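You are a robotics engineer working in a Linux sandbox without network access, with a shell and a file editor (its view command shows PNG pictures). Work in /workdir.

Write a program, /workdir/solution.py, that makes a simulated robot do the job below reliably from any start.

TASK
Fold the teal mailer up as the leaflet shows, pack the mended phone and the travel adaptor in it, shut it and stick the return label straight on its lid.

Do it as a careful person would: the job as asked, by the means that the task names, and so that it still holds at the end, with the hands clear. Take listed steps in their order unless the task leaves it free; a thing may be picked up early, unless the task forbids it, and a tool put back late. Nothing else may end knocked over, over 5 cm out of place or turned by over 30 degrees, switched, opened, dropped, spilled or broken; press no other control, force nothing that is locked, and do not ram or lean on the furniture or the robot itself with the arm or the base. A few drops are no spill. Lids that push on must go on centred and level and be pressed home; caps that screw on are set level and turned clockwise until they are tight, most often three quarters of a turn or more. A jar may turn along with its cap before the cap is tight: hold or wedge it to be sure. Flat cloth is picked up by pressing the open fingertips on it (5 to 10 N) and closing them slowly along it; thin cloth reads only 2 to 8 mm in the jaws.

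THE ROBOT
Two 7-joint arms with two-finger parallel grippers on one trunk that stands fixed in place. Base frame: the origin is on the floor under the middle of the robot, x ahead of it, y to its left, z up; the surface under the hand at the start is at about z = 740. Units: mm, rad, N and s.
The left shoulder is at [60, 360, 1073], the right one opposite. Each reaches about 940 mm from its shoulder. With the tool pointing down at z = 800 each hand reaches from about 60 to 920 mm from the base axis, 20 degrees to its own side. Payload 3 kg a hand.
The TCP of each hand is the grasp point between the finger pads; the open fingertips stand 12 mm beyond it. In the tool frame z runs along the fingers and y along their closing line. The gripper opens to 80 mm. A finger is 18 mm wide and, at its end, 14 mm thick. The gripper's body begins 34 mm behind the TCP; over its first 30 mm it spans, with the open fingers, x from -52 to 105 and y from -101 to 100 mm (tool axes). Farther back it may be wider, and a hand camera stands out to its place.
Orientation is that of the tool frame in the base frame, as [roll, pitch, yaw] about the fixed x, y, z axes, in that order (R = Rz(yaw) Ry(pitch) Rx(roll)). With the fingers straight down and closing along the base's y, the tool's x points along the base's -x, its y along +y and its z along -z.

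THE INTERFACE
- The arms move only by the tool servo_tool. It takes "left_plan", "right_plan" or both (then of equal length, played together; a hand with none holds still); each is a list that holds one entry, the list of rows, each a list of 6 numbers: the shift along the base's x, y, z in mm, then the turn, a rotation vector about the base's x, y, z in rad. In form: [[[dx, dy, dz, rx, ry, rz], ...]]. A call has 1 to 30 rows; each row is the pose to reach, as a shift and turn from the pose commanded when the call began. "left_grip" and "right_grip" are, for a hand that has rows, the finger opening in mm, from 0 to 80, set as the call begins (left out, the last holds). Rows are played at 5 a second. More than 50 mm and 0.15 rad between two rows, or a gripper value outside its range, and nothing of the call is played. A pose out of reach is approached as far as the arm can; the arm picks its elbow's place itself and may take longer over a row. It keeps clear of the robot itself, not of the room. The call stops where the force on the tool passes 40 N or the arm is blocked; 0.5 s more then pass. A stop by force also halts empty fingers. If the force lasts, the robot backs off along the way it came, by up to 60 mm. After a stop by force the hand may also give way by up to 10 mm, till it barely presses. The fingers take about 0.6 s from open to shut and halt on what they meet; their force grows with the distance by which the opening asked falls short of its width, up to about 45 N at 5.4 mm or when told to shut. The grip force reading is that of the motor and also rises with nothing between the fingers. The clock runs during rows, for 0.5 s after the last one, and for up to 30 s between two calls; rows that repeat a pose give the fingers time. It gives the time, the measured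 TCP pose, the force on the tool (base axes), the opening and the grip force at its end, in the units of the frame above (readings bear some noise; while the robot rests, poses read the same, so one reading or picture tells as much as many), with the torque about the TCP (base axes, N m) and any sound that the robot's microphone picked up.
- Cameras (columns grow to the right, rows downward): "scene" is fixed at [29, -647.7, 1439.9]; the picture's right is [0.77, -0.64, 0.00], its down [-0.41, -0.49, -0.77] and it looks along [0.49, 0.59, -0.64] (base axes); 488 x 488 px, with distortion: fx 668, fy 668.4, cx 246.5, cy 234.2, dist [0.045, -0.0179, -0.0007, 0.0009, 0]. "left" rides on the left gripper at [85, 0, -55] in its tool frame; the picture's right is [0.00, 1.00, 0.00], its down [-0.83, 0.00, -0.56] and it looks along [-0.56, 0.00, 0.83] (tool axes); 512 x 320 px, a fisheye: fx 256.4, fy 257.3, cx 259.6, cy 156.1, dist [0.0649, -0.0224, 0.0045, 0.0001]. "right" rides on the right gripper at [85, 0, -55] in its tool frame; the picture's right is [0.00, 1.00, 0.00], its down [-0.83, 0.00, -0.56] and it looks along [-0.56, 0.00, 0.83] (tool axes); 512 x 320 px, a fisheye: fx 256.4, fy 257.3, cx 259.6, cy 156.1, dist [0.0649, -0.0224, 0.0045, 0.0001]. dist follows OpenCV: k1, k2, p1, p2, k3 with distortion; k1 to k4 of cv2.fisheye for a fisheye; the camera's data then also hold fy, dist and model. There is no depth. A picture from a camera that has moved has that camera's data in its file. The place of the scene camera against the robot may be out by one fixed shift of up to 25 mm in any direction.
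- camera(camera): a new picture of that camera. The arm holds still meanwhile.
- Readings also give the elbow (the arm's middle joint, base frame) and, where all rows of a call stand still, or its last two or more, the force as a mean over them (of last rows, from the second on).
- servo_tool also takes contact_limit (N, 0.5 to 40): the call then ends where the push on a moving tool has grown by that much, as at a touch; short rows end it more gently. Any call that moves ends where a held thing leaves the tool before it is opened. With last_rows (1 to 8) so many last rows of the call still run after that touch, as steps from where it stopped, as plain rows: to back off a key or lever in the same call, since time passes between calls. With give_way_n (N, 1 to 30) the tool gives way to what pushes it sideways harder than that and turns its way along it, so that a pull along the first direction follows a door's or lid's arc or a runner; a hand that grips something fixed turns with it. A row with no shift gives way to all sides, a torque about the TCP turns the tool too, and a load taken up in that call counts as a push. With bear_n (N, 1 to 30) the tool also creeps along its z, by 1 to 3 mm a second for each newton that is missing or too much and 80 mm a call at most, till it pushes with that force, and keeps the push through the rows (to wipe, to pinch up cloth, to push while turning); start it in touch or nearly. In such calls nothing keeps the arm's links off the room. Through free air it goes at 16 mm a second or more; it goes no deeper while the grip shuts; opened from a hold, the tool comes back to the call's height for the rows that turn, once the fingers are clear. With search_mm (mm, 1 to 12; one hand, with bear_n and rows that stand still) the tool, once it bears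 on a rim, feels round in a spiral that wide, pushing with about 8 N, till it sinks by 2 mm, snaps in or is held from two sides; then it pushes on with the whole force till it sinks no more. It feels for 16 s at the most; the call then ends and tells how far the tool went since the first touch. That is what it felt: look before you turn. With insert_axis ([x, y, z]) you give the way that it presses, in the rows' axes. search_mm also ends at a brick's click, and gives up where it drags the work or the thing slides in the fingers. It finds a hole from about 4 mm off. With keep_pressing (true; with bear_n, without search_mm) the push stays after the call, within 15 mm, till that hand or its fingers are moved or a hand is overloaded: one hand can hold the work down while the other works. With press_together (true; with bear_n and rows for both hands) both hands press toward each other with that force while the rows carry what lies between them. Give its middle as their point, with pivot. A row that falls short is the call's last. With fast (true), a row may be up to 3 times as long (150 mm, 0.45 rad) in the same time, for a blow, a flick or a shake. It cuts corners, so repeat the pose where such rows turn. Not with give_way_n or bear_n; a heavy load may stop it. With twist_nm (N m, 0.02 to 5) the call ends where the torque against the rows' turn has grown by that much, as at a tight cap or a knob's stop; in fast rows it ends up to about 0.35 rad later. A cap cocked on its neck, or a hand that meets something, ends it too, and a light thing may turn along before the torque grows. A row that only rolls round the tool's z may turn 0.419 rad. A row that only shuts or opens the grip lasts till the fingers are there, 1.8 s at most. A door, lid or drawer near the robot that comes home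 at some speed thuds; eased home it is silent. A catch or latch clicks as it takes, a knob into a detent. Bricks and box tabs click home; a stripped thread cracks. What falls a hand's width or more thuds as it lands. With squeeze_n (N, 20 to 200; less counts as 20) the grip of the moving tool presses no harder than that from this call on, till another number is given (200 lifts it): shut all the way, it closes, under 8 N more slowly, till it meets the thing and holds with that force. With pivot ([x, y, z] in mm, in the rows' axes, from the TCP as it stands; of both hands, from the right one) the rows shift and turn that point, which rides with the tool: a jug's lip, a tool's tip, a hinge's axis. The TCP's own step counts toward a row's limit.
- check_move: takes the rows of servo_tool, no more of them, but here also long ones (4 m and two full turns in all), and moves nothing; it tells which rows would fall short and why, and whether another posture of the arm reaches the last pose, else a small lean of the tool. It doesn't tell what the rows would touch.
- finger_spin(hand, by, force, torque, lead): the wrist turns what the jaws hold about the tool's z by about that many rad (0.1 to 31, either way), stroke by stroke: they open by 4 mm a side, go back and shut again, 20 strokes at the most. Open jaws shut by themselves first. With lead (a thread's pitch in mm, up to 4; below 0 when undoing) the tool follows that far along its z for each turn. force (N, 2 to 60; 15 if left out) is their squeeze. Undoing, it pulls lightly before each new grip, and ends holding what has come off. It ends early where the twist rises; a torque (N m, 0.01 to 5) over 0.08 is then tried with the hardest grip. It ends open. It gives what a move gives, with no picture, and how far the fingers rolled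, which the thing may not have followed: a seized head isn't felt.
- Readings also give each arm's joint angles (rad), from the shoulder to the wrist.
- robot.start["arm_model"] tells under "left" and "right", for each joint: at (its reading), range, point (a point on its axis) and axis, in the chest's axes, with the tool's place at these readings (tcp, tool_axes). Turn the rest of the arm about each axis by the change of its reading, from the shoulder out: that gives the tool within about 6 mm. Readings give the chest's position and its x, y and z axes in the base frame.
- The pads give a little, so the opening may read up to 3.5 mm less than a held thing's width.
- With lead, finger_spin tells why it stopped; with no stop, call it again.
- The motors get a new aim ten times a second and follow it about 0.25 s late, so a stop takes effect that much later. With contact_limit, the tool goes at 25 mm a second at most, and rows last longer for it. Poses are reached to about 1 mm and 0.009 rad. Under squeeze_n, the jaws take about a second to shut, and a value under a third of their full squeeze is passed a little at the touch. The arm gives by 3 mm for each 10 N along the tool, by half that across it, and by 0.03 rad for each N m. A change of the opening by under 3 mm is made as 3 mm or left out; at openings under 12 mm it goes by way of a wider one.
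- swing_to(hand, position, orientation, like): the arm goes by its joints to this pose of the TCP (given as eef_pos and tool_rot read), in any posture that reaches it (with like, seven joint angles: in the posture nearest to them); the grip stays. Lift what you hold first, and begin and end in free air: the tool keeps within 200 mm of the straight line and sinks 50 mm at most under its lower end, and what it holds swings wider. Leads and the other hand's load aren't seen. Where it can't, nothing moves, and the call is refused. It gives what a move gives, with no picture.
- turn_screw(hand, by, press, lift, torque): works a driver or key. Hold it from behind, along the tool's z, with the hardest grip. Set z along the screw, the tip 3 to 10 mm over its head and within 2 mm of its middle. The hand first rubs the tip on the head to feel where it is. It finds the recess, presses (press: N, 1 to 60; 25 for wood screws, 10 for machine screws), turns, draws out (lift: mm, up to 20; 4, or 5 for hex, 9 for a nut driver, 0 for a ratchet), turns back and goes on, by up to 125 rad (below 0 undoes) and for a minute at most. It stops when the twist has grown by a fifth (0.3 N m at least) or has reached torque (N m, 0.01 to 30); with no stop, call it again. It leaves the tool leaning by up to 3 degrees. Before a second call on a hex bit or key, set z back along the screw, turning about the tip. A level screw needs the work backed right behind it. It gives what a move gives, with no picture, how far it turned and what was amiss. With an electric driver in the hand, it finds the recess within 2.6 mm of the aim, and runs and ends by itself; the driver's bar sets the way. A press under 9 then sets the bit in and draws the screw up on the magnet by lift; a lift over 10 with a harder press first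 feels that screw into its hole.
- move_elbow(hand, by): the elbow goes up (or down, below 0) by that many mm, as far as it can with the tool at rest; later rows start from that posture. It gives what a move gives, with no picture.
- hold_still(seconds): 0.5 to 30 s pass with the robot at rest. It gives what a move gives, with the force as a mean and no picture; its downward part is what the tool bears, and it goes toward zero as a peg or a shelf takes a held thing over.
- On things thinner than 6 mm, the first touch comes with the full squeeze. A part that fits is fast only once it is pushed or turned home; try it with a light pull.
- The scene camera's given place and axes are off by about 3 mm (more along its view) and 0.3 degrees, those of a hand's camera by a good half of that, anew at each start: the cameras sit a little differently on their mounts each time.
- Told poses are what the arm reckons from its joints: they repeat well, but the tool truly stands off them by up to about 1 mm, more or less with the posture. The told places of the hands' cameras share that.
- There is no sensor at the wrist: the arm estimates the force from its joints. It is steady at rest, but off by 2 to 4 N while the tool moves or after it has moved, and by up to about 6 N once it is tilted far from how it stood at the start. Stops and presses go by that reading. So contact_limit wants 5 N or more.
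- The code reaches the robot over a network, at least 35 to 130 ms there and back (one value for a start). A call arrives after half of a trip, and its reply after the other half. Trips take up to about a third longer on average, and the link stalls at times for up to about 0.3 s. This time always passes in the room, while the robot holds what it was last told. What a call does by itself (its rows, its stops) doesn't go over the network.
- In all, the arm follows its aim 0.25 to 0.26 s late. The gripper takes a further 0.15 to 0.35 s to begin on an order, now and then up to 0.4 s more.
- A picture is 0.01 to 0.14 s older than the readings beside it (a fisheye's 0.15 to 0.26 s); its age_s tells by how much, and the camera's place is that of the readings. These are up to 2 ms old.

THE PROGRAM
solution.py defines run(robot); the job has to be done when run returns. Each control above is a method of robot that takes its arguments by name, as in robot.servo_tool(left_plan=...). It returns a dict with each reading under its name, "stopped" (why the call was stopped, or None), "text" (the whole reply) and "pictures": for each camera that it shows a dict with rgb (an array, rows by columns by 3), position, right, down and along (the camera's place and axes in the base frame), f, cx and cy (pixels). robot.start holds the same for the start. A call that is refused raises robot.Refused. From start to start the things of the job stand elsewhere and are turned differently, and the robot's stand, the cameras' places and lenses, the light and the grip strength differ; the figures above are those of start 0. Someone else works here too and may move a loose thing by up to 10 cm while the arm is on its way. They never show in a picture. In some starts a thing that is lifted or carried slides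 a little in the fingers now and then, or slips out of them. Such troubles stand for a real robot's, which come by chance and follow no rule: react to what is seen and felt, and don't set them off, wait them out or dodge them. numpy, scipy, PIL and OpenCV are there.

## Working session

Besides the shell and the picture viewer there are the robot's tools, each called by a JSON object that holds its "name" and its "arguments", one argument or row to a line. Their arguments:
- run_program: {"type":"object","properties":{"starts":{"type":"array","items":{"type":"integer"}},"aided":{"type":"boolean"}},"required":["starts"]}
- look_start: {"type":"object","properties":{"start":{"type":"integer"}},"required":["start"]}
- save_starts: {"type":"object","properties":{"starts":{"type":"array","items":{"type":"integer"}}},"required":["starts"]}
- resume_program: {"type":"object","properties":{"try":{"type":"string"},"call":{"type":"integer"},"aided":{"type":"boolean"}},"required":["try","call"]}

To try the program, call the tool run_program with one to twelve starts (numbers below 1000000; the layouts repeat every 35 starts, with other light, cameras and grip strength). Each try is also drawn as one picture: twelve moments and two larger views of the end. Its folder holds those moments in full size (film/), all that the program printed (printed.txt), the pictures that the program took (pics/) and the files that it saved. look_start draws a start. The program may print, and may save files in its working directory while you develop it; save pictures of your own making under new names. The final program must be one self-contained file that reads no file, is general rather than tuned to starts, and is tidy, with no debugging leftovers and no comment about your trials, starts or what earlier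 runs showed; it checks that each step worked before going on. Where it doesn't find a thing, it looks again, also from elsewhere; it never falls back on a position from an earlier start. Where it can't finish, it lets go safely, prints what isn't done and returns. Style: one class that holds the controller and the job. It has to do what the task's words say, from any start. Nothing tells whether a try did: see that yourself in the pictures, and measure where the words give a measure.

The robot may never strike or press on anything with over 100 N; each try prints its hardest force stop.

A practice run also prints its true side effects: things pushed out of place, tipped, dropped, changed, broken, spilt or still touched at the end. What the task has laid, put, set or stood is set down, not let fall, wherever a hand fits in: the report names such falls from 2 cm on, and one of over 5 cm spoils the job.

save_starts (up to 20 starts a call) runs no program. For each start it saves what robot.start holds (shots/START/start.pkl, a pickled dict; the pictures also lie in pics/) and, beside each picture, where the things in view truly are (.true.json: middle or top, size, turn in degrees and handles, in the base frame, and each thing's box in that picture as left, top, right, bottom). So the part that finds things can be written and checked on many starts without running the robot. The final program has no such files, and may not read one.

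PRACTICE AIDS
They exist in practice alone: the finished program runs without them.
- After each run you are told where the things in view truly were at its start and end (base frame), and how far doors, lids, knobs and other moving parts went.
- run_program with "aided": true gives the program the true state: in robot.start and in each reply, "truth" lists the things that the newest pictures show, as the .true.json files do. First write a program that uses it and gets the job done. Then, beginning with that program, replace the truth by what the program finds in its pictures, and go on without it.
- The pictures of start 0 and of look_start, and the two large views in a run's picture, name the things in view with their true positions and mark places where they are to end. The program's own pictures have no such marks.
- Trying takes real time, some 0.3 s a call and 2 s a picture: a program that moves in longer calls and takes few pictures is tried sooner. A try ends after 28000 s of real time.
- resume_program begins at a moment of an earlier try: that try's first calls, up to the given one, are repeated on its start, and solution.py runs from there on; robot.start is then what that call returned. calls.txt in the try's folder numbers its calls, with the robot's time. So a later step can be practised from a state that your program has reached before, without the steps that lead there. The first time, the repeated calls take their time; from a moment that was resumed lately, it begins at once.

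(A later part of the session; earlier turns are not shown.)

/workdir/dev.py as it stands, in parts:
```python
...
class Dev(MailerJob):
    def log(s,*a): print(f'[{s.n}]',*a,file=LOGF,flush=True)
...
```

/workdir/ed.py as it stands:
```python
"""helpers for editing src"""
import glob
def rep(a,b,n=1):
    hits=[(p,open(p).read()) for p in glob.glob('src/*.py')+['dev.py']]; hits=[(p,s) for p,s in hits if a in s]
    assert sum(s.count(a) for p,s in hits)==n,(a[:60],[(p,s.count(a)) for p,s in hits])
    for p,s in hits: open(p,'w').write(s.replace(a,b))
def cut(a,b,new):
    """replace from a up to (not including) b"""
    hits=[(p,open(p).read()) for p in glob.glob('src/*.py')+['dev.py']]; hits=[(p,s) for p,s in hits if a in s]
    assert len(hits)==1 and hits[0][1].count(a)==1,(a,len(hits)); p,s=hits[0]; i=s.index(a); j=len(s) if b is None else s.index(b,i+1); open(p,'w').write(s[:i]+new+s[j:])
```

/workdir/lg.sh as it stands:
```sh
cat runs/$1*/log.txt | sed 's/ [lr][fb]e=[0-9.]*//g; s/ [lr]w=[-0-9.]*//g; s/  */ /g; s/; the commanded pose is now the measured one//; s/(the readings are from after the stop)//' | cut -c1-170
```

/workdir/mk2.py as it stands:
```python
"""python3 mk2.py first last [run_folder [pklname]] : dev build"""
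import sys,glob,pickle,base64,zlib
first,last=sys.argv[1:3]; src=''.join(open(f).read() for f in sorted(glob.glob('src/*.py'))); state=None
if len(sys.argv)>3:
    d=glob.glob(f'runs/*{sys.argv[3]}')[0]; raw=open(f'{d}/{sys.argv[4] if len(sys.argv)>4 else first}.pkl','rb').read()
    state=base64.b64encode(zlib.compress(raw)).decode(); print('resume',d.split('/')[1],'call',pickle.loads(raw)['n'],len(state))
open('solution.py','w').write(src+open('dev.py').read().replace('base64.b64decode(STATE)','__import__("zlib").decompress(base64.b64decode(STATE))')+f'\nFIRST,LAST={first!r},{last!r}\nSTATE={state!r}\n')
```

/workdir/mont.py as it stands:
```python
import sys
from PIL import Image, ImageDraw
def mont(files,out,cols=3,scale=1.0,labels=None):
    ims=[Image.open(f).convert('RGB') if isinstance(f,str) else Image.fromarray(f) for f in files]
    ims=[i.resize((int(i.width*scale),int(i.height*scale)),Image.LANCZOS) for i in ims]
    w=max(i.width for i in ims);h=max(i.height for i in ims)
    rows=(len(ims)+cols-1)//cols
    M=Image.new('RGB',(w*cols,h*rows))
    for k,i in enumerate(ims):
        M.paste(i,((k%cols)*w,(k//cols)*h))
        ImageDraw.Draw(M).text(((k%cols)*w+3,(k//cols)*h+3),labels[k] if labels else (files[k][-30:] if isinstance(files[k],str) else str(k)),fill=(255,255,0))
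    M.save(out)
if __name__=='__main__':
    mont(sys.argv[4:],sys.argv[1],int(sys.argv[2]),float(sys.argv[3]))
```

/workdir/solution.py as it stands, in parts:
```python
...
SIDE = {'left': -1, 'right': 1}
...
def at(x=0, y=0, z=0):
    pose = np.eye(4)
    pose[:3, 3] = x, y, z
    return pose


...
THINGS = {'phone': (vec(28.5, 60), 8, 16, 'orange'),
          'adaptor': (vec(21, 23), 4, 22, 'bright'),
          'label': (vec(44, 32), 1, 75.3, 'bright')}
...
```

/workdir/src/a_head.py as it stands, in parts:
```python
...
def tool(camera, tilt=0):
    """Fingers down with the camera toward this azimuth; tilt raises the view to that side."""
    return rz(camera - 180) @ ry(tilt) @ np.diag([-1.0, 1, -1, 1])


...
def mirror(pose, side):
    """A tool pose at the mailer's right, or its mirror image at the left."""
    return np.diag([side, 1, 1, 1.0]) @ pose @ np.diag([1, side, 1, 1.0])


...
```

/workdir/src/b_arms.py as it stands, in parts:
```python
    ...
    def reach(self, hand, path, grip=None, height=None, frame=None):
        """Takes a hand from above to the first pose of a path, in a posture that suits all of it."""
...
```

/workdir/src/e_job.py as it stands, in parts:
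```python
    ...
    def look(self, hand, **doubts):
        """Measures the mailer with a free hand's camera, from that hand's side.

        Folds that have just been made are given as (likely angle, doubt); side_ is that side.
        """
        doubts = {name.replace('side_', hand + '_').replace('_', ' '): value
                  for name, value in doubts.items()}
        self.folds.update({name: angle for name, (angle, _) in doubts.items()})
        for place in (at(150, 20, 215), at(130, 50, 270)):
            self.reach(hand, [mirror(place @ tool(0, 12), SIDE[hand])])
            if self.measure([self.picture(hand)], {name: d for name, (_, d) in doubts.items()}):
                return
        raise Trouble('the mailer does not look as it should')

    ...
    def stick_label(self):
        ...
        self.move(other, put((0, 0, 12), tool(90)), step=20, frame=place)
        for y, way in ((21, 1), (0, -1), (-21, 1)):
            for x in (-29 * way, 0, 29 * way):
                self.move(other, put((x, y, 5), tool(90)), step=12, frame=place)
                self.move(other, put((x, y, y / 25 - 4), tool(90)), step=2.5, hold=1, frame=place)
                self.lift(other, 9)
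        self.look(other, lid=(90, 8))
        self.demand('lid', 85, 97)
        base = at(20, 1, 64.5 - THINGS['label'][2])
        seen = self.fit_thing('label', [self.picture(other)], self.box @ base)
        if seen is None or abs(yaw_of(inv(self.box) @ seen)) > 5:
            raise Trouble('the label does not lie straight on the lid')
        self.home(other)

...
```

View /workdir/runs/118_start2/film.png

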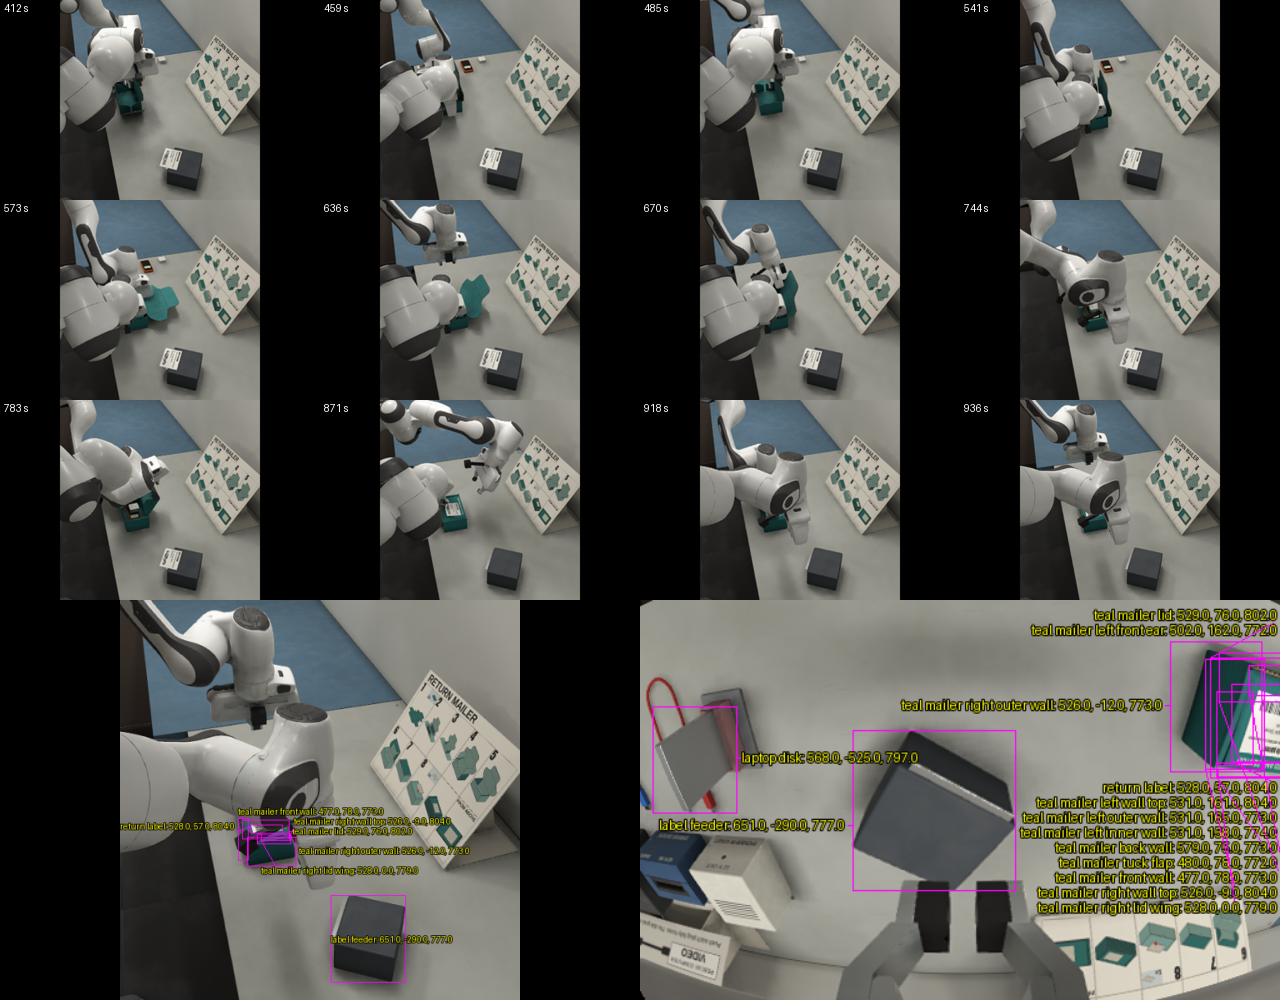

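```bash
cd /workdir && ls runs/118_start2/pics/*.png | tail -8 | tr '\n' ' '; python3 mont.py v/m.png 3 1 $(ls runs/118_start2/pics/*.png | tail -6)
```

```text
runs/118_start2/pics/511_right.png runs/118_start2/pics/515_right.png runs/118_start2/pics/532_left.png runs/118_start2/pics/578_left.png runs/118_start2/pics/579_left.png runs/118_start2/pics/580_scene.png runs/118_start2/pics/581_left.png runs/118_start2/pics/582_right.png 
```

View /workdir/v/m.png

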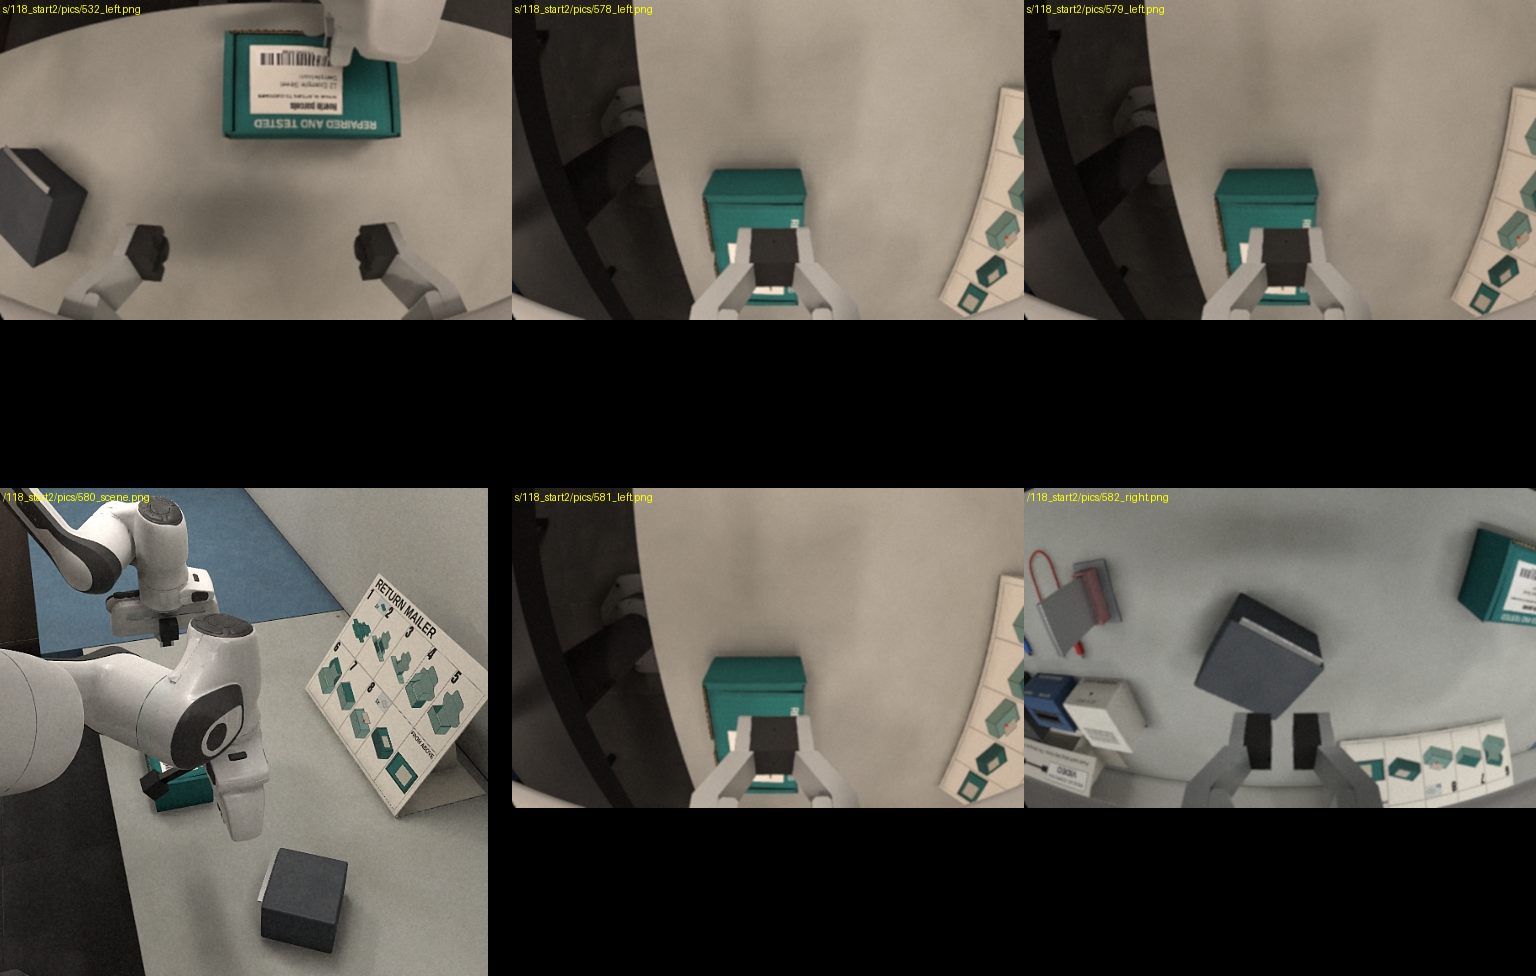

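```bash
cd /workdir && python3 - <<'E'
from ed import *
rep("""(at(150, 20, 215), at(130, 50, 270)):
            self.reach(hand, [mirror(place @ tool(0, 12), SIDE[hand])])""","""(at(115, 15, 240), at(130, 50, 280)):
            self.reach(hand, [mirror(place @ tool(0, 8), SIDE[hand])], 80)""")
rep("""        base = at(20, 1, 64.5 - THINGS['label'][2])
""","""        self.reach(other, [at(-10, 0, 170) @ tool(180, 10)])
        base = at(20, 1, 64.5 - THINGS['label'][2])
""")
E
python3 mk2.py survey stick_label; cat > sm.py <<'E'
"""sm.py run : summary of a batch"""
import sys,glob,re
for d in sorted(glob.glob(f'runs/{sys.argv[1]}*'),key=lambda d:int(d.split('start')[1])):
    L=open(d+'/log.txt').read().split('\n'); p=open(d+'/printed.txt').read().strip().split('\n')
    st=[re.sub(r'.*\[(\d+)\].*?(\d+) N.*',r'\1:\2N',l) for l in L if 'passed its limit' in l]
    print(d[5:],[l for l in L if '==' in l][-1],' '.join(st),'|',' / '.join(p[-3:])[-230:])
E
```

```text
(no output)
```

{"name": "run_program", "arguments": {
  "starts": [17,19,18,27,4,7,8,9,14,23,33,0],
  "aided": true
}}

```text
start 17: the program ran to its end; ended at 200 s after 141 calls; force stops 0; side effects: ret box front is still touched; picture: runs/119_start17/film.png
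truly, at the start (base frame, mm): teal mailer middle [639.0, 68.0, 741.0], turned -34.0 degrees; mended phone middle [595.0, 367.0, 748.0], turned 40.0 degrees; teal mailer inside top [641.0, 71.0, 743.0], turned -34.0 degrees; travel adaptor middle [694.0, 434.0, 751.0], turned -179.0 degrees; return label middle [475.0, -165.0, 815.0], turned -80.0 degrees; teal mailer right front ear middle [683.0, -59.0, 741.0], turned to -0.0 degrees (shut 90.0, open 0.0); label feeder middle [525.0, -155.0, 777.0], turned -80.0 degrees; teal mailer right wall top middle [768.0, -18.0, 741.0], turned to -0.0 degrees (shut 90.0, open 0.0); teal mailer right outer wall middle [739.0, 1.0, 741.0], turned to -0.0 degrees (shut 90.0, open 0.0); teal mailer right inner wall middle [796.0, -37.0, 741.0], turned to -0.0 degrees (shut 90.0, open 0.0); teal mailer front wall middle [593.0, -1.0, 741.0], turned to 0.0 degrees (shut 90.0, open 0.0); teal mailer right back ear middle [774.0, 76.0, 741.0], turned to 0.0 degrees (shut 90.0, open 0.0); teal mailer left lid wing middle [647.0, 260.0, 741.0], turned to 0.0 degrees (shut 90.0, open 0.0); teal mailer back wall middle [685.0, 137.0, 741.0], turned to -0.0 degrees (shut 90.0, open 0.0); teal mailer left front ear middle [504.0, 60.0, 741.0], turned to -0.0 degrees (shut 90.0, open 0.0); teal mailer left back ear middle [595.0, 196.0, 741.0], turned to 0.0 degrees (shut 90.0, open 0.0)
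truly, at the end (base frame, mm): teal mailer middle [539.0, 168.0, 778.0], turned -90.0 degrees; mended phone middle [669.0, 585.0, 748.0], turned 90.0 degrees; teal mailer inside top [537.0, 168.0, 774.0], turned -90.0 degrees; travel adaptor middle [794.0, 575.0, 751.0], turned -180.0 degrees; return label middle [475.0, -165.0, 815.0], turned -80.0 degrees; teal mailer right front ear middle [599.0, 61.0, 833.0], turned to 0.7 degrees (shut 90.0, open 0.0); teal mailer front wall middle [599.0, 168.0, 834.0], turned to -0.7 degrees (shut 90.0, open 0.0); teal mailer right lid wing middle [613.0, 68.0, 742.0], turned to 0.2 degrees (shut 90.0, open 0.0); teal mailer right outer wall middle [538.0, 48.0, 779.0], turned to -2.0 degrees (shut 90.0, open 0.0); teal mailer lid middle [613.0, 168.0, 742.0], turned to 1.6 degrees (shut 90.0, open 0.0); teal mailer right wall top middle [537.0, 14.0, 780.0], turned to 0.0 degrees (shut 90.0, open 0.0); teal mailer right back ear middle [530.0, 61.0, 742.0], turned to -0.2 degrees (shut 90.0, open 0.0); teal mailer back wall middle [532.0, 169.0, 742.0], turned to 136.1 degrees (shut 90.0, open 0.0); teal mailer tuck flap middle [691.0, 168.0, 742.0], turned to 0.1 degrees (shut 90.0, open 0.0); teal mailer right inner wall middle [536.0, -20.0, 780.0], turned to 0.0 degrees (shut 90.0, open 0.0); teal mailer left front ear middle [599.0, 276.0, 833.0], turned to 0.9 degrees (shut 90.0, open 0.0)
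truly, parts that move: teal mailer right front ear turns from 90 (shut) to 0 (open) degrees: -0 at the start, -0 to 1 on the way, 0.7 at the end; teal mailer right wall top turns from 90 (shut) to 0 (open) degrees: -0 at the start, -0 to 0.1 on the way, 0 at the end; teal mailer right outer wall turns from 90 (shut) to 0 (open) degrees: -0 at the start, -2 to 0.3 on the way, -2 at the end; teal mailer right inner wall turns from 90 (shut) to 0 (open) degrees: -0 at the start, -0 to -0 on the way, 0 at the end; teal mailer front wall turns from 90 (shut) to 0 (open) degrees: 0 at the start, -0.7 to 123.7 on the way, -0.7 at the end; teal mailer right back ear turns from 90 (shut) to 0 (open) degrees: 0 at the start, -0.2 to 0.3 on the way, -0.2 at the end; teal mailer left lid wing turns from 90 (shut) to 0 (open) degrees: 0 at the start, 0 to 2.3 on the way, 1.2 at the end; teal mailer back wall turns from 90 (shut) to 0 (open) degrees: -0 at the start, -0.2 to 136.1 on the way, 136.1 at the end
TROUBLE fold_back 138 a pose is out of reach ['fold_back:1097', 'move:272', 'go:268']

start 19: the program ran to its end; ended at 176 s after 128 calls; force stops 0; side effects: none; picture: runs/119_start19/film.png
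truly, at the start (base frame, mm): teal mailer middle [651.0, 151.0, 741.0], turned 110.0 degrees; mended phone middle [659.0, 521.0, 748.0], turned 90.0 degrees; teal mailer inside top [647.0, 150.0, 743.0], turned 110.0 degrees; travel adaptor middle [448.0, 335.0, 751.0], turned -11.0 degrees; return label middle [540.0, -216.0, 815.0], turned -70.0 degrees; teal mailer left lid wing middle [529.0, 2.0, 741.0], turned to 0.0 degrees (shut 90.0, open 0.0); teal mailer right inner wall middle [588.0, 329.0, 741.0], turned to -0.0 degrees (shut 90.0, open 0.0); teal mailer left back ear middle [610.0, 23.0, 741.0], turned to 0.0 degrees (shut 90.0, open 0.0); teal mailer lid middle [496.0, 96.0, 741.0], turned to -0.0 degrees (shut 90.0, open 0.0); label feeder middle [588.0, -198.0, 777.0], turned -70.0 degrees; teal mailer right wall top middle [599.0, 297.0, 741.0], turned to -0.0 degrees (shut 90.0, open 0.0); teal mailer tuck flap middle [423.0, 70.0, 741.0], turned to -0.0 degrees (shut 90.0, open 0.0); teal mailer right outer wall middle [611.0, 265.0, 741.0], turned to -0.0 degrees (shut 90.0, open 0.0); teal mailer back wall middle [572.0, 124.0, 741.0], turned to -0.0 degrees (shut 90.0, open 0.0); teal mailer right back ear middle [538.0, 225.0, 741.0], turned to 0.0 degrees (shut 90.0, open 0.0); teal mailer left outer wall middle [691.0, 38.0, 741.0], turned to -0.0 degrees (shut 90.0, open 0.0)
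truly, at the end (base frame, mm): teal mailer middle [489.0, 118.0, 742.0], turned -87.0 degrees; mended phone middle [767.0, 523.0, 748.0], turned 90.0 degrees; teal mailer inside top [493.0, 118.0, 743.0], turned -87.0 degrees; travel adaptor middle [645.0, 543.0, 751.0], turned 89.0 degrees; return label middle [540.0, -216.0, 815.0], turned -70.0 degrees; teal mailer left inner wall middle [480.0, 306.0, 743.0], turned to 0.5 degrees (shut 90.0, open 0.0); teal mailer left wall top middle [482.0, 272.0, 742.0], turned to 0.6 degrees (shut 90.0, open 0.0); teal mailer left back ear middle [566.0, 229.0, 742.0], turned to 1.1 degrees (shut 90.0, open 0.0); teal mailer left outer wall middle [484.0, 237.0, 742.0], turned to 0.4 degrees (shut 90.0, open 0.0); teal mailer right back ear middle [575.0, 14.0, 742.0], turned to 0.6 degrees (shut 90.0, open 0.0); teal mailer left front ear middle [414.0, 222.0, 765.0], turned to -1.3 degrees (shut 90.0, open 0.0); teal mailer right outer wall middle [494.0, -2.0, 742.0], turned to 0.1 degrees (shut 90.0, open 0.0); teal mailer right lid wing middle [658.0, 25.0, 742.0], turned to 0.1 degrees (shut 90.0, open 0.0); teal mailer right wall top middle [496.0, -37.0, 742.0], turned to -0.1 degrees (shut 90.0, open 0.0); teal mailer right front ear middle [424.0, 7.0, 765.0], turned to -0.1 degrees (shut 90.0, open 0.0); teal mailer left lid wing middle [649.0, 225.0, 742.0], turned to 1.4 degrees (shut 90.0, open 0.0)
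truly, parts that move: teal mailer left lid wing turns from 90 (shut) to 0 (open) degrees: 0 at the start, 0 to 3.2 on the way, 1.4 at the end; teal mailer right inner wall turns from 90 (shut) to 0 (open) degrees: -0 at the start, -0 to -0 on the way, -0 at the end; teal mailer left back ear turns from 90 (shut) to 0 (open) degrees: 0 at the start, 0 to 5.2 on the way, 1.1 at the end; teal mailer lid turns from 90 (shut) to 0 (open) degrees: -0 at the start, -0 to 0.1 on the way, 0.1 at the end; teal mailer right wall top turns from 90 (shut) to 0 (open) degrees: -0 at the start, -0.1 to -0 on the way, -0.1 at the end; teal mailer tuck flap turns from 90 (shut) to 0 (open) degrees: -0 at the start, -0 to -0 on the way, 0 at the end; teal mailer right outer wall turns from 90 (shut) to 0 (open) degrees: -0 at the start, -0.4 to 0.3 on the way, 0.1 at the end; teal mailer back wall turns from 90 (shut) to 0 (open) degrees: -0 at the start, -0.3 to 1.2 on the way, -0.3 at the end
TROUBLE fold_front 125 the mailer does not look as it should ['fold_front:1072', 'look:987']

start 18: the program ran to its end; ended at 432 s after 236 calls; force stops 1, the hardest at 53 N; side effects: ret box front is still touched; ret box left front ear is still touched; ret box left back ear is still touched; ret box right inner is still touched; picture: runs/119_start18/film.png
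truly, at the start (base frame, mm): teal mailer middle [627.0, 129.0, 741.0], turned -161.0 degrees; mended phone middle [738.0, 386.0, 748.0], turned -52.0 degrees; teal mailer inside top [628.0, 126.0, 743.0], turned -161.0 degrees; travel adaptor middle [432.0, 356.0, 751.0], turned -173.0 degrees; return label middle [591.0, -208.0, 815.0], turned -98.0 degrees; teal mailer right back ear middle [552.0, 17.0, 741.0], turned to 0.0 degrees (shut 90.0, open 0.0); teal mailer right lid wing middle [587.0, -59.0, 741.0], turned to 0.0 degrees (shut 90.0, open 0.0); teal mailer right inner wall middle [449.0, 67.0, 741.0], turned to -0.0 degrees (shut 90.0, open 0.0); teal mailer right wall top middle [481.0, 78.0, 741.0], turned to -0.0 degrees (shut 90.0, open 0.0); teal mailer right outer wall middle [514.0, 90.0, 741.0], turned to -0.0 degrees (shut 90.0, open 0.0); label feeder middle [642.0, -215.0, 777.0], turned -98.0 degrees; teal mailer lid middle [681.0, -26.0, 741.0], turned to -0.0 degrees (shut 90.0, open 0.0); teal mailer back wall middle [654.0, 51.0, 741.0], turned to -0.0 degrees (shut 90.0, open 0.0); teal mailer right front ear middle [498.0, 171.0, 741.0], turned to -0.0 degrees (shut 90.0, open 0.0); teal mailer tuck flap middle [707.0, -99.0, 741.0], turned to -0.0 degrees (shut 90.0, open 0.0); teal mailer front wall middle [599.0, 207.0, 741.0], turned to 0.0 degrees (shut 90.0, open 0.0)
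truly, at the end (base frame, mm): teal mailer middle [534.0, 243.0, 741.0], turned -92.0 degrees; mended phone middle [800.0, 489.0, 748.0], turned 180.0 degrees; teal mailer inside top [538.0, 243.0, 743.0], turned -92.0 degrees; travel adaptor middle [700.0, 529.0, 751.0], turned 1.0 degrees; teal mailer right wall top middle [531.0, 158.0, 806.0], turned to 72.9 degrees (shut 90.0, open 0.0); teal mailer left front ear middle [508.0, 335.0, 771.0], turned to 73.4 degrees (shut 90.0, open 0.0); teal mailer right inner wall middle [532.0, 192.0, 806.0], turned to 18.8 degrees (shut 90.0, open 0.0); teal mailer right outer wall middle [531.0, 155.0, 773.0], turned to 90.0 degrees (shut 90.0, open 0.0); teal mailer right front ear middle [503.0, 159.0, 771.0], turned to 89.5 degrees (shut 90.0, open 0.0); teal mailer right back ear middle [559.0, 157.0, 771.0], turned to 89.5 degrees (shut 90.0, open 0.0); teal mailer left back ear middle [566.0, 334.0, 771.0], turned to 73.4 degrees (shut 90.0, open 0.0); teal mailer left outer wall middle [538.0, 363.0, 742.0], turned to 0.3 degrees (shut 90.0, open 0.0); teal mailer right lid wing middle [583.0, 141.0, 854.0], turned to -4.5 degrees (shut 90.0, open 0.0); teal mailer left wall top middle [539.0, 398.0, 742.0], turned to 0.0 degrees (shut 90.0, open 0.0); teal mailer front wall middle [483.0, 245.0, 773.0], turned to 91.2 degrees (shut 90.0, open 0.0); teal mailer left lid wing middle [589.0, 341.0, 854.0], turned to -2.2 degrees (shut 90.0, open 0.0)
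truly, parts that move: teal mailer right back ear turns from 90 (shut) to 0 (open) degrees: 0 at the start, -1 to 146.7 on the way, 89.5 at the end; teal mailer right lid wing turns from 90 (shut) to 0 (open) degrees: 0 at the start, -16.2 to 0.3 on the way, -4.5 at the end; teal mailer right inner wall turns from 90 (shut) to 0 (open) degrees: -0 at the start, -0 to 18.9 on the way, 18.8 at the end; teal mailer right wall top turns from 90 (shut) to 0 (open) degrees: -0 at the start, -0 to 72.9 on the way, 72.9 at the end; teal mailer right outer wall turns from 90 (shut) to 0 (open) degrees: -0 at the start, -2 to 90.4 on the way, 90 at the end; teal mailer lid turns from 90 (shut) to 0 (open) degrees: -0 at the start, -1.3 to 4.2 on the way, -0.7 at the end; teal mailer back wall turns from 90 (shut) to 0 (open) degrees: -0 at the start, -0.4 to 137.9 on the way, 90.3 at the end; teal mailer right front ear turns from 90 (shut) to 0 (open) degrees: -0 at the start, -0.6 to 137.4 on the way, 89.5 at the end
TROUBLE roll_right 233 stopped in row 13 (right hand): the force on the tool passed its limit at 53 N (the readings are from after the stop); the commanded pose is now the measured one ['roll_right:1249', 'roll_side:1203', 'move:272']

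start 27: the program ran to its end; ended at 570 s after 300 calls; force stops 6, the hardest at 59 N; side effects: ret box front is still touched; ret box right side is still touched; ret box right inner is still touched; picture: runs/119_start27/film.png
truly, at the start (base frame, mm): teal mailer middle [595.0, 38.0, 741.0], turned -32.0 degrees; mended phone middle [541.0, 352.0, 748.0], turned -137.0 degrees; teal mailer inside top [597.0, 41.0, 743.0], turned -32.0 degrees; travel adaptor middle [660.0, 418.0, 751.0], turned -55.0 degrees; return label middle [460.0, -287.0, 815.0], turned -88.0 degrees; teal mailer right front ear middle [643.0, -88.0, 741.0], turned to -0.0 degrees (shut 90.0, open 0.0); label feeder middle [511.0, -286.0, 777.0], turned -88.0 degrees; teal mailer front wall middle [551.0, -32.0, 741.0], turned to 0.0 degrees (shut 90.0, open 0.0); teal mailer left lid wing middle [598.0, 230.0, 741.0], turned to 0.0 degrees (shut 90.0, open 0.0); teal mailer left back ear middle [548.0, 164.0, 741.0], turned to 0.0 degrees (shut 90.0, open 0.0); teal mailer right outer wall middle [697.0, -26.0, 741.0], turned to -0.0 degrees (shut 90.0, open 0.0); teal mailer right wall top middle [726.0, -44.0, 741.0], turned to -0.0 degrees (shut 90.0, open 0.0); teal mailer right inner wall middle [755.0, -63.0, 741.0], turned to -0.0 degrees (shut 90.0, open 0.0); teal mailer left inner wall middle [435.0, 139.0, 741.0], turned to -0.0 degrees (shut 90.0, open 0.0); teal mailer left front ear middle [461.0, 26.0, 741.0], turned to -0.0 degrees (shut 90.0, open 0.0); teal mailer left wall top middle [464.0, 120.0, 741.0], turned to -0.0 degrees (shut 90.0, open 0.0)
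truly, at the end (base frame, mm): teal mailer middle [540.0, 163.0, 742.0], turned -92.0 degrees; mended phone middle [774.0, 420.0, 748.0], turned -90.0 degrees; teal mailer inside top [544.0, 163.0, 743.0], turned -92.0 degrees; return label middle [460.0, -287.0, 815.0], turned -88.0 degrees; teal mailer right front ear middle [502.0, 80.0, 776.0], turned to 89.5 degrees (shut 90.0, open 0.0); teal mailer right outer wall middle [536.0, 75.0, 774.0], turned to 90.0 degrees (shut 90.0, open 0.0); teal mailer right inner wall middle [536.0, 81.0, 777.0], turned to 113.0 degrees (shut 90.0, open 0.0); teal mailer left front ear middle [507.0, 259.0, 775.0], turned to 67.0 degrees (shut 90.0, open 0.0); teal mailer right wall top middle [537.0, 78.0, 806.0], turned to 66.9 degrees (shut 90.0, open 0.0); teal mailer right back ear middle [571.0, 77.0, 775.0], turned to 89.5 degrees (shut 90.0, open 0.0); teal mailer left outer wall middle [545.0, 283.0, 742.0], turned to 0.0 degrees (shut 90.0, open 0.0); teal mailer left back ear middle [578.0, 252.0, 775.0], turned to 76.2 degrees (shut 90.0, open 0.0); teal mailer front wall middle [483.0, 166.0, 773.0], turned to 79.8 degrees (shut 90.0, open 0.0); teal mailer left wall top middle [546.0, 318.0, 742.0], turned to -0.0 degrees (shut 90.0, open 0.0); teal mailer back wall middle [597.0, 161.0, 773.0], turned to 80.1 degrees (shut 90.0, open 0.0); teal mailer left inner wall middle [547.0, 352.0, 742.0], turned to -0.0 degrees (shut 90.0, open 0.0)
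truly, parts that move: teal mailer right front ear turns from 90 (shut) to 0 (open) degrees: -0 at the start, -0.3 to 139.7 on the way, 89.5 at the end; teal mailer front wall turns from 90 (shut) to 0 (open) degrees: 0 at the start, -2.2 to 123.5 on the way, 79.8 at the end; teal mailer left lid wing turns from 90 (shut) to 0 (open) degrees: 0 at the start, -16.3 to 2.6 on the way, -3.5 at the end; teal mailer left back ear turns from 90 (shut) to 0 (open) degrees: 0 at the start, 0 to 142.4 on the way, 76.2 at the end; teal mailer right outer wall turns from 90 (shut) to 0 (open) degrees: -0 at the start, -1.6 to 90.6 on the way, 90 at the end; teal mailer right wall top turns from 90 (shut) to 0 (open) degrees: -0 at the start, -0 to 78.9 on the way, 66.9 at the end; teal mailer right inner wall turns from 90 (shut) to 0 (open) degrees: -0 at the start, -0 to 116.8 on the way, 113 at the end; teal mailer left inner wall turns from 90 (shut) to 0 (open) degrees: -0 at the start, -0 to -0 on the way, -0 at the end
TROUBLE roll_right 296 the right tab does not click home ['roll_right:1252', 'seat_tab:1246']

start 4: the program ran to its end; ended at 589 s after 306 calls; force stops 6, the hardest at 58 N; side effects: ret box front is still touched; ret box right side is still touched; ret box right inner is still touched; picture: runs/119_start4/film.png
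truly, at the start (base frame, mm): teal mailer middle [480.0, 81.0, 741.0], turned -129.0 degrees; mended phone middle [618.0, 473.0, 748.0], turned 143.0 degrees; teal mailer inside top [483.0, 79.0, 743.0], turned -129.0 degrees; travel adaptor middle [518.0, 350.0, 751.0], turned -72.0 degrees; return label middle [418.0, -293.0, 815.0], turned -128.0 degrees; teal mailer left inner wall middle [598.0, 229.0, 741.0], turned to -0.0 degrees (shut 90.0, open 0.0); teal mailer left front ear middle [483.0, 216.0, 741.0], turned to -0.0 degrees (shut 90.0, open 0.0); teal mailer left wall top middle [576.0, 202.0, 741.0], turned to -0.0 degrees (shut 90.0, open 0.0); teal mailer left outer wall middle [555.0, 175.0, 741.0], turned to -0.0 degrees (shut 90.0, open 0.0); teal mailer right lid wing middle [546.0, -99.0, 741.0], turned to 0.0 degrees (shut 90.0, open 0.0); teal mailer right back ear middle [476.0, -54.0, 741.0], turned to 0.0 degrees (shut 90.0, open 0.0); teal mailer lid middle [608.0, -21.0, 741.0], turned to -0.0 degrees (shut 90.0, open 0.0); label feeder middle [457.0, -324.0, 777.0], turned -128.0 degrees; teal mailer tuck flap middle [669.0, -70.0, 741.0], turned to -0.0 degrees (shut 90.0, open 0.0); teal mailer back wall middle [545.0, 30.0, 741.0], turned to -0.0 degrees (shut 90.0, open 0.0); teal mailer left back ear middle [611.0, 115.0, 741.0], turned to 0.0 degrees (shut 90.0, open 0.0)
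truly, at the end (base frame, mm): teal mailer middle [542.0, 164.0, 742.0], turned -93.0 degrees; mended phone middle [801.0, 488.0, 748.0], turned -1.0 degrees; teal mailer inside top [546.0, 163.0, 743.0], turned -93.0 degrees; travel adaptor middle [701.0, 529.0, 751.0], turned 0.0 degrees; return label middle [418.0, -293.0, 815.0], turned -128.0 degrees; teal mailer right front ear middle [503.0, 80.0, 775.0], turned to 89.5 degrees (shut 90.0, open 0.0); teal mailer right outer wall middle [538.0, 75.0, 773.0], turned to 90.0 degrees (shut 90.0, open 0.0); teal mailer right inner wall middle [538.0, 82.0, 776.0], turned to 111.7 degrees (shut 90.0, open 0.0); teal mailer left front ear middle [510.0, 259.0, 775.0], turned to 66.7 degrees (shut 90.0, open 0.0); teal mailer right wall top middle [538.0, 79.0, 806.0], turned to 68.3 degrees (shut 90.0, open 0.0); teal mailer right back ear middle [572.0, 77.0, 775.0], turned to 89.5 degrees (shut 90.0, open 0.0); teal mailer left outer wall middle [548.0, 283.0, 742.0], turned to 0.2 degrees (shut 90.0, open 0.0); teal mailer left back ear middle [581.0, 251.0, 775.0], turned to 80.1 degrees (shut 90.0, open 0.0); teal mailer front wall middle [485.0, 166.0, 772.0], turned to 79.9 degrees (shut 90.0, open 0.0); teal mailer left wall top middle [549.0, 318.0, 742.0], turned to 0.0 degrees (shut 90.0, open 0.0); teal mailer back wall middle [599.0, 161.0, 773.0], turned to 80.4 degrees (shut 90.0, open 0.0)
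truly, parts that move: teal mailer left inner wall turns from 90 (shut) to 0 (open) degrees: -0 at the start, -0 to -0 on the way, -0 at the end; teal mailer left front ear turns from 90 (shut) to 0 (open) degrees: -0 at the start, -0.3 to 142.6 on the way, 66.7 at the end; teal mailer left wall top turns from 90 (shut) to 0 (open) degrees: -0 at the start, -0 to 0.2 on the way, 0 at the end; teal mailer left outer wall turns from 90 (shut) to 0 (open) degrees: -0 at the start, -0.3 to 5.2 on the way, 0.2 at the end; teal mailer right lid wing turns from 90 (shut) to 0 (open) degrees: 0 at the start, -16.2 to 0.3 on the way, -4 at the end; teal mailer right back ear turns from 90 (shut) to 0 (open) degrees: 0 at the start, -1.4 to 145.8 on the way, 89.5 at the end; teal mailer lid turns from 90 (shut) to 0 (open) degrees: -0 at the start, -1.5 to 5.4 on the way, -1.5 at the end; teal mailer tuck flap turns from 90 (shut) to 0 (open) degrees: -0 at the start, -0 to 0.1 on the way, 0.1 at the end
TROUBLE roll_right 303 the right tab does not click home ['roll_right:1252', 'seat_tab:1246']

start 7: the program ran to its end; ended at 974 s after 533 calls; force stops 2, the hardest at 60 N; side effects: none; picture: runs/119_start7/film.png
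truly, at the start (base frame, mm): teal mailer middle [679.0, 139.0, 741.0], turned 77.0 degrees; mended phone middle [676.0, 495.0, 748.0], turned 45.0 degrees; teal mailer inside top [675.0, 140.0, 743.0], turned 77.0 degrees; travel adaptor middle [489.0, 369.0, 751.0], turned 130.0 degrees; return label middle [573.0, -215.0, 815.0], turned -112.0 degrees; label feeder middle [621.0, -234.0, 777.0], turned -112.0 degrees; teal mailer left inner wall middle [636.0, -45.0, 741.0], turned to -0.0 degrees (shut 90.0, open 0.0); teal mailer left wall top middle [644.0, -12.0, 741.0], turned to -0.0 degrees (shut 90.0, open 0.0); teal mailer left outer wall middle [651.0, 22.0, 741.0], turned to -0.0 degrees (shut 90.0, open 0.0); teal mailer left back ear middle [575.0, 53.0, 741.0], turned to 0.0 degrees (shut 90.0, open 0.0); teal mailer left front ear middle [734.0, 16.0, 741.0], turned to -0.0 degrees (shut 90.0, open 0.0); teal mailer left lid wing middle [496.0, 79.0, 741.0], turned to 0.0 degrees (shut 90.0, open 0.0); teal mailer tuck flap middle [443.0, 194.0, 741.0], turned to -0.0 degrees (shut 90.0, open 0.0); teal mailer right lid wing middle [541.0, 274.0, 741.0], turned to 0.0 degrees (shut 90.0, open 0.0); teal mailer back wall middle [598.0, 158.0, 741.0], turned to -0.0 degrees (shut 90.0, open 0.0); teal mailer front wall middle [759.0, 120.0, 741.0], turned to 0.0 degrees (shut 90.0, open 0.0)
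truly, at the end (base frame, mm): teal mailer middle [523.0, 103.0, 741.0], turned -94.0 degrees; return label middle [521.0, 84.0, 804.0], turned -93.0 degrees; label feeder middle [621.0, -234.0, 777.0], turned -112.0 degrees; teal mailer left wall top middle [528.0, 188.0, 804.0], turned to 90.5 degrees (shut 90.0, open 0.0); teal mailer left outer wall middle [528.0, 192.0, 773.0], turned to 89.6 degrees (shut 90.0, open 0.0); teal mailer left lid wing middle [529.0, 179.0, 779.0], turned to 91.6 degrees (shut 90.0, open 0.0); teal mailer left inner wall middle [528.0, 185.0, 774.0], turned to 88.9 degrees (shut 90.0, open 0.0); teal mailer left front ear middle [499.0, 190.0, 772.0], turned to 89.4 degrees (shut 90.0, open 0.0); teal mailer lid middle [523.0, 103.0, 802.0], turned to 91.5 degrees (shut 90.0, open 0.0); teal mailer right wall top middle [518.0, 18.0, 804.0], turned to 91.9 degrees (shut 90.0, open 0.0); teal mailer back wall middle [574.0, 100.0, 773.0], turned to 91.2 degrees (shut 90.0, open 0.0); teal mailer front wall middle [471.0, 107.0, 773.0], turned to 89.2 degrees (shut 90.0, open 0.0); teal mailer tuck flap middle [474.0, 106.0, 772.0], turned to 88.1 degrees (shut 90.0, open 0.0); laptop disk middle [568.0, -525.0, 797.0], turned 0.0 degrees; teal mailer right outer wall middle [518.0, 15.0, 773.0], turned to 89.6 degrees (shut 90.0, open 0.0); teal mailer right inner wall middle [518.0, 22.0, 774.0], turned to 87.4 degrees (shut 90.0, open 0.0)
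truly, parts that move: teal mailer left inner wall turns from 90 (shut) to 0 (open) degrees: -0 at the start, -0 to 108.8 on the way, 88.9 at the end; teal mailer left wall top turns from 90 (shut) to 0 (open) degrees: -0 at the start, -0 to 99.2 on the way, 90.5 at the end; teal mailer left outer wall turns from 90 (shut) to 0 (open) degrees: -0 at the start, -0.1 to 90.4 on the way, 89.6 at the end; teal mailer left back ear turns from 90 (shut) to 0 (open) degrees: 0 at the start, 0 to 145 on the way, 89.5 at the end; teal mailer left front ear turns from 90 (shut) to 0 (open) degrees: -0 at the start, -0.2 to 143.6 on the way, 89.4 at the end; teal mailer left lid wing turns from 90 (shut) to 0 (open) degrees: 0 at the start, -16.4 to 172 on the way, 91.6 at the end; teal mailer tuck flap turns from 90 (shut) to 0 (open) degrees: -0 at the start, -0 to 125 on the way, 88.1 at the end; teal mailer right lid wing turns from 90 (shut) to 0 (open) degrees: 0 at the start, -17.2 to 172 on the way, 90.2 at the end
DONE

start 8: the program ran to its end; ended at 606 s after 325 calls; force stops 4, the hardest at 55 N; side effects: ret box front is still touched; ret box left front ear is still touched; picture: runs/119_start8/film.png
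truly, at the start (base frame, mm): teal mailer middle [571.0, -22.0, 741.0], turned -53.0 degrees; mended phone middle [704.0, 385.0, 748.0], turned 152.0 degrees; teal mailer inside top [574.0, -19.0, 743.0], turned -53.0 degrees; travel adaptor middle [498.0, 217.0, 751.0], turned -85.0 degrees; return label middle [687.0, -243.0, 815.0], turned -118.0 degrees; label feeder middle [732.0, -267.0, 777.0], turned -118.0 degrees; teal mailer left lid wing middle [643.0, 156.0, 741.0], turned to 0.0 degrees (shut 90.0, open 0.0); teal mailer left back ear middle [572.0, 113.0, 741.0], turned to 0.0 degrees (shut 90.0, open 0.0); teal mailer right inner wall middle [683.0, -173.0, 741.0], turned to -0.0 degrees (shut 90.0, open 0.0); teal mailer right front ear middle [569.0, -157.0, 741.0], turned to -0.0 degrees (shut 90.0, open 0.0); teal mailer right wall top middle [663.0, -146.0, 741.0], turned to -0.0 degrees (shut 90.0, open 0.0); teal mailer right outer wall middle [642.0, -118.0, 741.0], turned to -0.0 degrees (shut 90.0, open 0.0); teal mailer left inner wall middle [458.0, 130.0, 741.0], turned to -0.0 degrees (shut 90.0, open 0.0); teal mailer left wall top middle [479.0, 103.0, 741.0], turned to -0.0 degrees (shut 90.0, open 0.0); teal mailer left outer wall middle [499.0, 75.0, 741.0], turned to -0.0 degrees (shut 90.0, open 0.0); teal mailer lid middle [703.0, 76.0, 741.0], turned to -0.0 degrees (shut 90.0, open 0.0)
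truly, at the end (base frame, mm): teal mailer middle [530.0, 79.0, 742.0], turned -90.0 degrees; mended phone middle [809.0, 437.0, 748.0], turned 179.0 degrees; travel adaptor middle [703.0, 477.0, 751.0], turned 180.0 degrees; return label middle [687.0, -243.0, 815.0], turned -118.0 degrees; teal mailer left front ear middle [501.0, 164.0, 773.0], turned to 89.7 degrees (shut 90.0, open 0.0); teal mailer left back ear middle [560.0, 169.0, 772.0], turned to 77.1 degrees (shut 90.0, open 0.0); teal mailer left outer wall middle [529.0, 199.0, 745.0], turned to 6.1 degrees (shut 90.0, open 0.0); teal mailer front wall middle [478.0, 79.0, 774.0], turned to 89.4 degrees (shut 90.0, open 0.0); teal mailer right inner wall middle [530.0, -3.0, 776.0], turned to 98.6 degrees (shut 90.0, open 0.0); teal mailer right wall top middle [530.0, -7.0, 806.0], turned to 80.7 degrees (shut 90.0, open 0.0); teal mailer right outer wall middle [530.0, -10.0, 774.0], turned to 89.6 degrees (shut 90.0, open 0.0); teal mailer left wall top middle [529.0, 232.0, 751.0], turned to 35.4 degrees (shut 90.0, open 0.0); teal mailer right back ear middle [560.0, -6.0, 772.0], turned to 89.4 degrees (shut 90.0, open 0.0); teal mailer left inner wall middle [530.0, 258.0, 774.0], turned to 0.1 degrees (shut 90.0, open 0.0); teal mailer left lid wing middle [587.0, 179.0, 854.0], turned to -3.0 degrees (shut 90.0, open 0.0); teal mailer back wall middle [582.0, 79.0, 773.0], turned to 88.5 degrees (shut 90.0, open 0.0)
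truly, parts that move: teal mailer left lid wing turns from 90 (shut) to 0 (open) degrees: 0 at the start, -16.2 to 2.6 on the way, -3 at the end; teal mailer left back ear turns from 90 (shut) to 0 (open) degrees: 0 at the start, 0 to 143.9 on the way, 77.1 at the end; teal mailer right inner wall turns from 90 (shut) to 0 (open) degrees: -0 at the start, -0 to 116.2 on the way, 98.6 at the end; teal mailer right front ear turns from 90 (shut) to 0 (open) degrees: -0 at the start, -0 to 138.1 on the way, 89.5 at the end; teal mailer right wall top turns from 90 (shut) to 0 (open) degrees: -0 at the start, -0 to 80.7 on the way, 80.7 at the end; teal mailer right outer wall turns from 90 (shut) to 0 (open) degrees: -0 at the start, -1.6 to 90.5 on the way, 89.6 at the end; teal mailer left inner wall turns from 90 (shut) to 0 (open) degrees: -0 at the start, -0.6 to 10.2 on the way, 0.1 at the end; teal mailer left wall top turns from 90 (shut) to 0 (open) degrees: -0 at the start, -0.1 to 35.4 on the way, 35.4 at the end
TROUBLE roll_left 322 the left hand has missed the card ['roll_left:1266', 'roll_side:1205', 'pinch_wall:1215']

start 9: the program ran to its end; ended at 81 s after 62 calls; force stops 0; side effects: none; picture: runs/119_start9/film.png
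truly, at the start (base frame, mm): teal mailer middle [658.0, -114.0, 741.0], turned -125.0 degrees; mended phone middle [674.0, 173.0, 748.0], turned -125.0 degrees; teal mailer inside top [662.0, -117.0, 743.0], turned -125.0 degrees; travel adaptor middle [529.0, 161.0, 751.0], turned -106.0 degrees; return label middle [605.0, -345.0, 815.0], turned -121.0 degrees; label feeder middle [649.0, -371.0, 777.0], turned -121.0 degrees; teal mailer right back ear middle [665.0, -249.0, 741.0], turned to 0.0 degrees (shut 90.0, open 0.0); teal mailer right inner wall middle [551.0, -270.0, 741.0], turned to -0.0 degrees (shut 90.0, open 0.0); teal mailer right wall top middle [571.0, -242.0, 741.0], turned to -0.0 degrees (shut 90.0, open 0.0); teal mailer right outer wall middle [590.0, -213.0, 741.0], turned to -0.0 degrees (shut 90.0, open 0.0); teal mailer right lid wing middle [737.0, -290.0, 741.0], turned to 0.0 degrees (shut 90.0, open 0.0); teal mailer left front ear middle [652.0, 21.0, 741.0], turned to -0.0 degrees (shut 90.0, open 0.0); teal mailer right front ear middle [530.0, -157.0, 741.0], turned to -0.0 degrees (shut 90.0, open 0.0); teal mailer back wall middle [727.0, -161.0, 741.0], turned to -0.0 degrees (shut 90.0, open 0.0); teal mailer lid middle [794.0, -207.0, 741.0], turned to -0.0 degrees (shut 90.0, open 0.0); teal mailer left wall top middle [746.0, 13.0, 741.0], turned to -0.0 degrees (shut 90.0, open 0.0)
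truly, at the end (base frame, mm): teal mailer middle [658.0, -114.0, 741.0], turned -125.0 degrees; mended phone middle [794.0, 377.0, 748.0], turned -91.0 degrees; teal mailer inside top [662.0, -117.0, 743.0], turned -125.0 degrees; travel adaptor middle [670.0, 386.0, 751.0], turned -90.0 degrees; return label middle [605.0, -345.0, 815.0], turned -121.0 degrees; label feeder middle [649.0, -371.0, 777.0], turned -121.0 degrees; teal mailer right back ear middle [665.0, -249.0, 741.0], turned to 0.0 degrees (shut 90.0, open 0.0); teal mailer right wall top middle [571.0, -242.0, 741.0], turned to -0.0 degrees (shut 90.0, open 0.0); teal mailer right inner wall middle [551.0, -270.0, 741.0], turned to -0.0 degrees (shut 90.0, open 0.0); teal mailer right outer wall middle [590.0, -213.0, 741.0], turned to -0.0 degrees (shut 90.0, open 0.0); teal mailer right lid wing middle [737.0, -290.0, 741.0], turned to 0.0 degrees (shut 90.0, open 0.0); teal mailer left front ear middle [652.0, 21.0, 741.0], turned to -0.0 degrees (shut 90.0, open 0.0); teal mailer right front ear middle [530.0, -157.0, 741.0], turned to -0.0 degrees (shut 90.0, open 0.0); teal mailer back wall middle [727.0, -161.0, 741.0], turned to -0.0 degrees (shut 90.0, open 0.0); teal mailer left inner wall middle [765.0, 41.0, 741.0], turned to -0.0 degrees (shut 90.0, open 0.0); teal mailer lid middle [794.0, -207.0, 741.0], turned to -0.0 degrees (shut 90.0, open 0.0)
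truly, parts that move: teal mailer right back ear turns from 90 (shut) to 0 (open) degrees: 0 at the start, 0 to 0 on the way, 0 at the end; teal mailer right inner wall turns from 90 (shut) to 0 (open) degrees: -0 at the start, -0 to -0 on the way, -0 at the end; teal mailer right wall top turns from 90 (shut) to 0 (open) degrees: -0 at the start, -0 to -0 on the way, -0 at the end; teal mailer right outer wall turns from 90 (shut) to 0 (open) degrees: -0 at the start, -0 to -0 on the way, -0 at the end; teal mailer right lid wing turns from 90 (shut) to 0 (open) degrees: 0 at the start, 0 to 0 on the way, 0 at the end; teal mailer left front ear turns from 90 (shut) to 0 (open) degrees: -0 at the start, -0 to -0 on the way, -0 at the end; teal mailer right front ear turns from 90 (shut) to 0 (open) degrees: -0 at the start, -0 to -0 on the way, -0 at the end; teal mailer back wall turns from 90 (shut) to 0 (open) degrees: -0 at the start, -0 to -0 on the way, -0 at the end
TROUBLE bring_blank 59 there is no room to bring the blank round ['bring_blank:969', 'next_stroke:939']

start 14: the program ran to its end; ended at 80 s after 59 calls; force stops 0; side effects: none; picture: runs/119_start14/film.png
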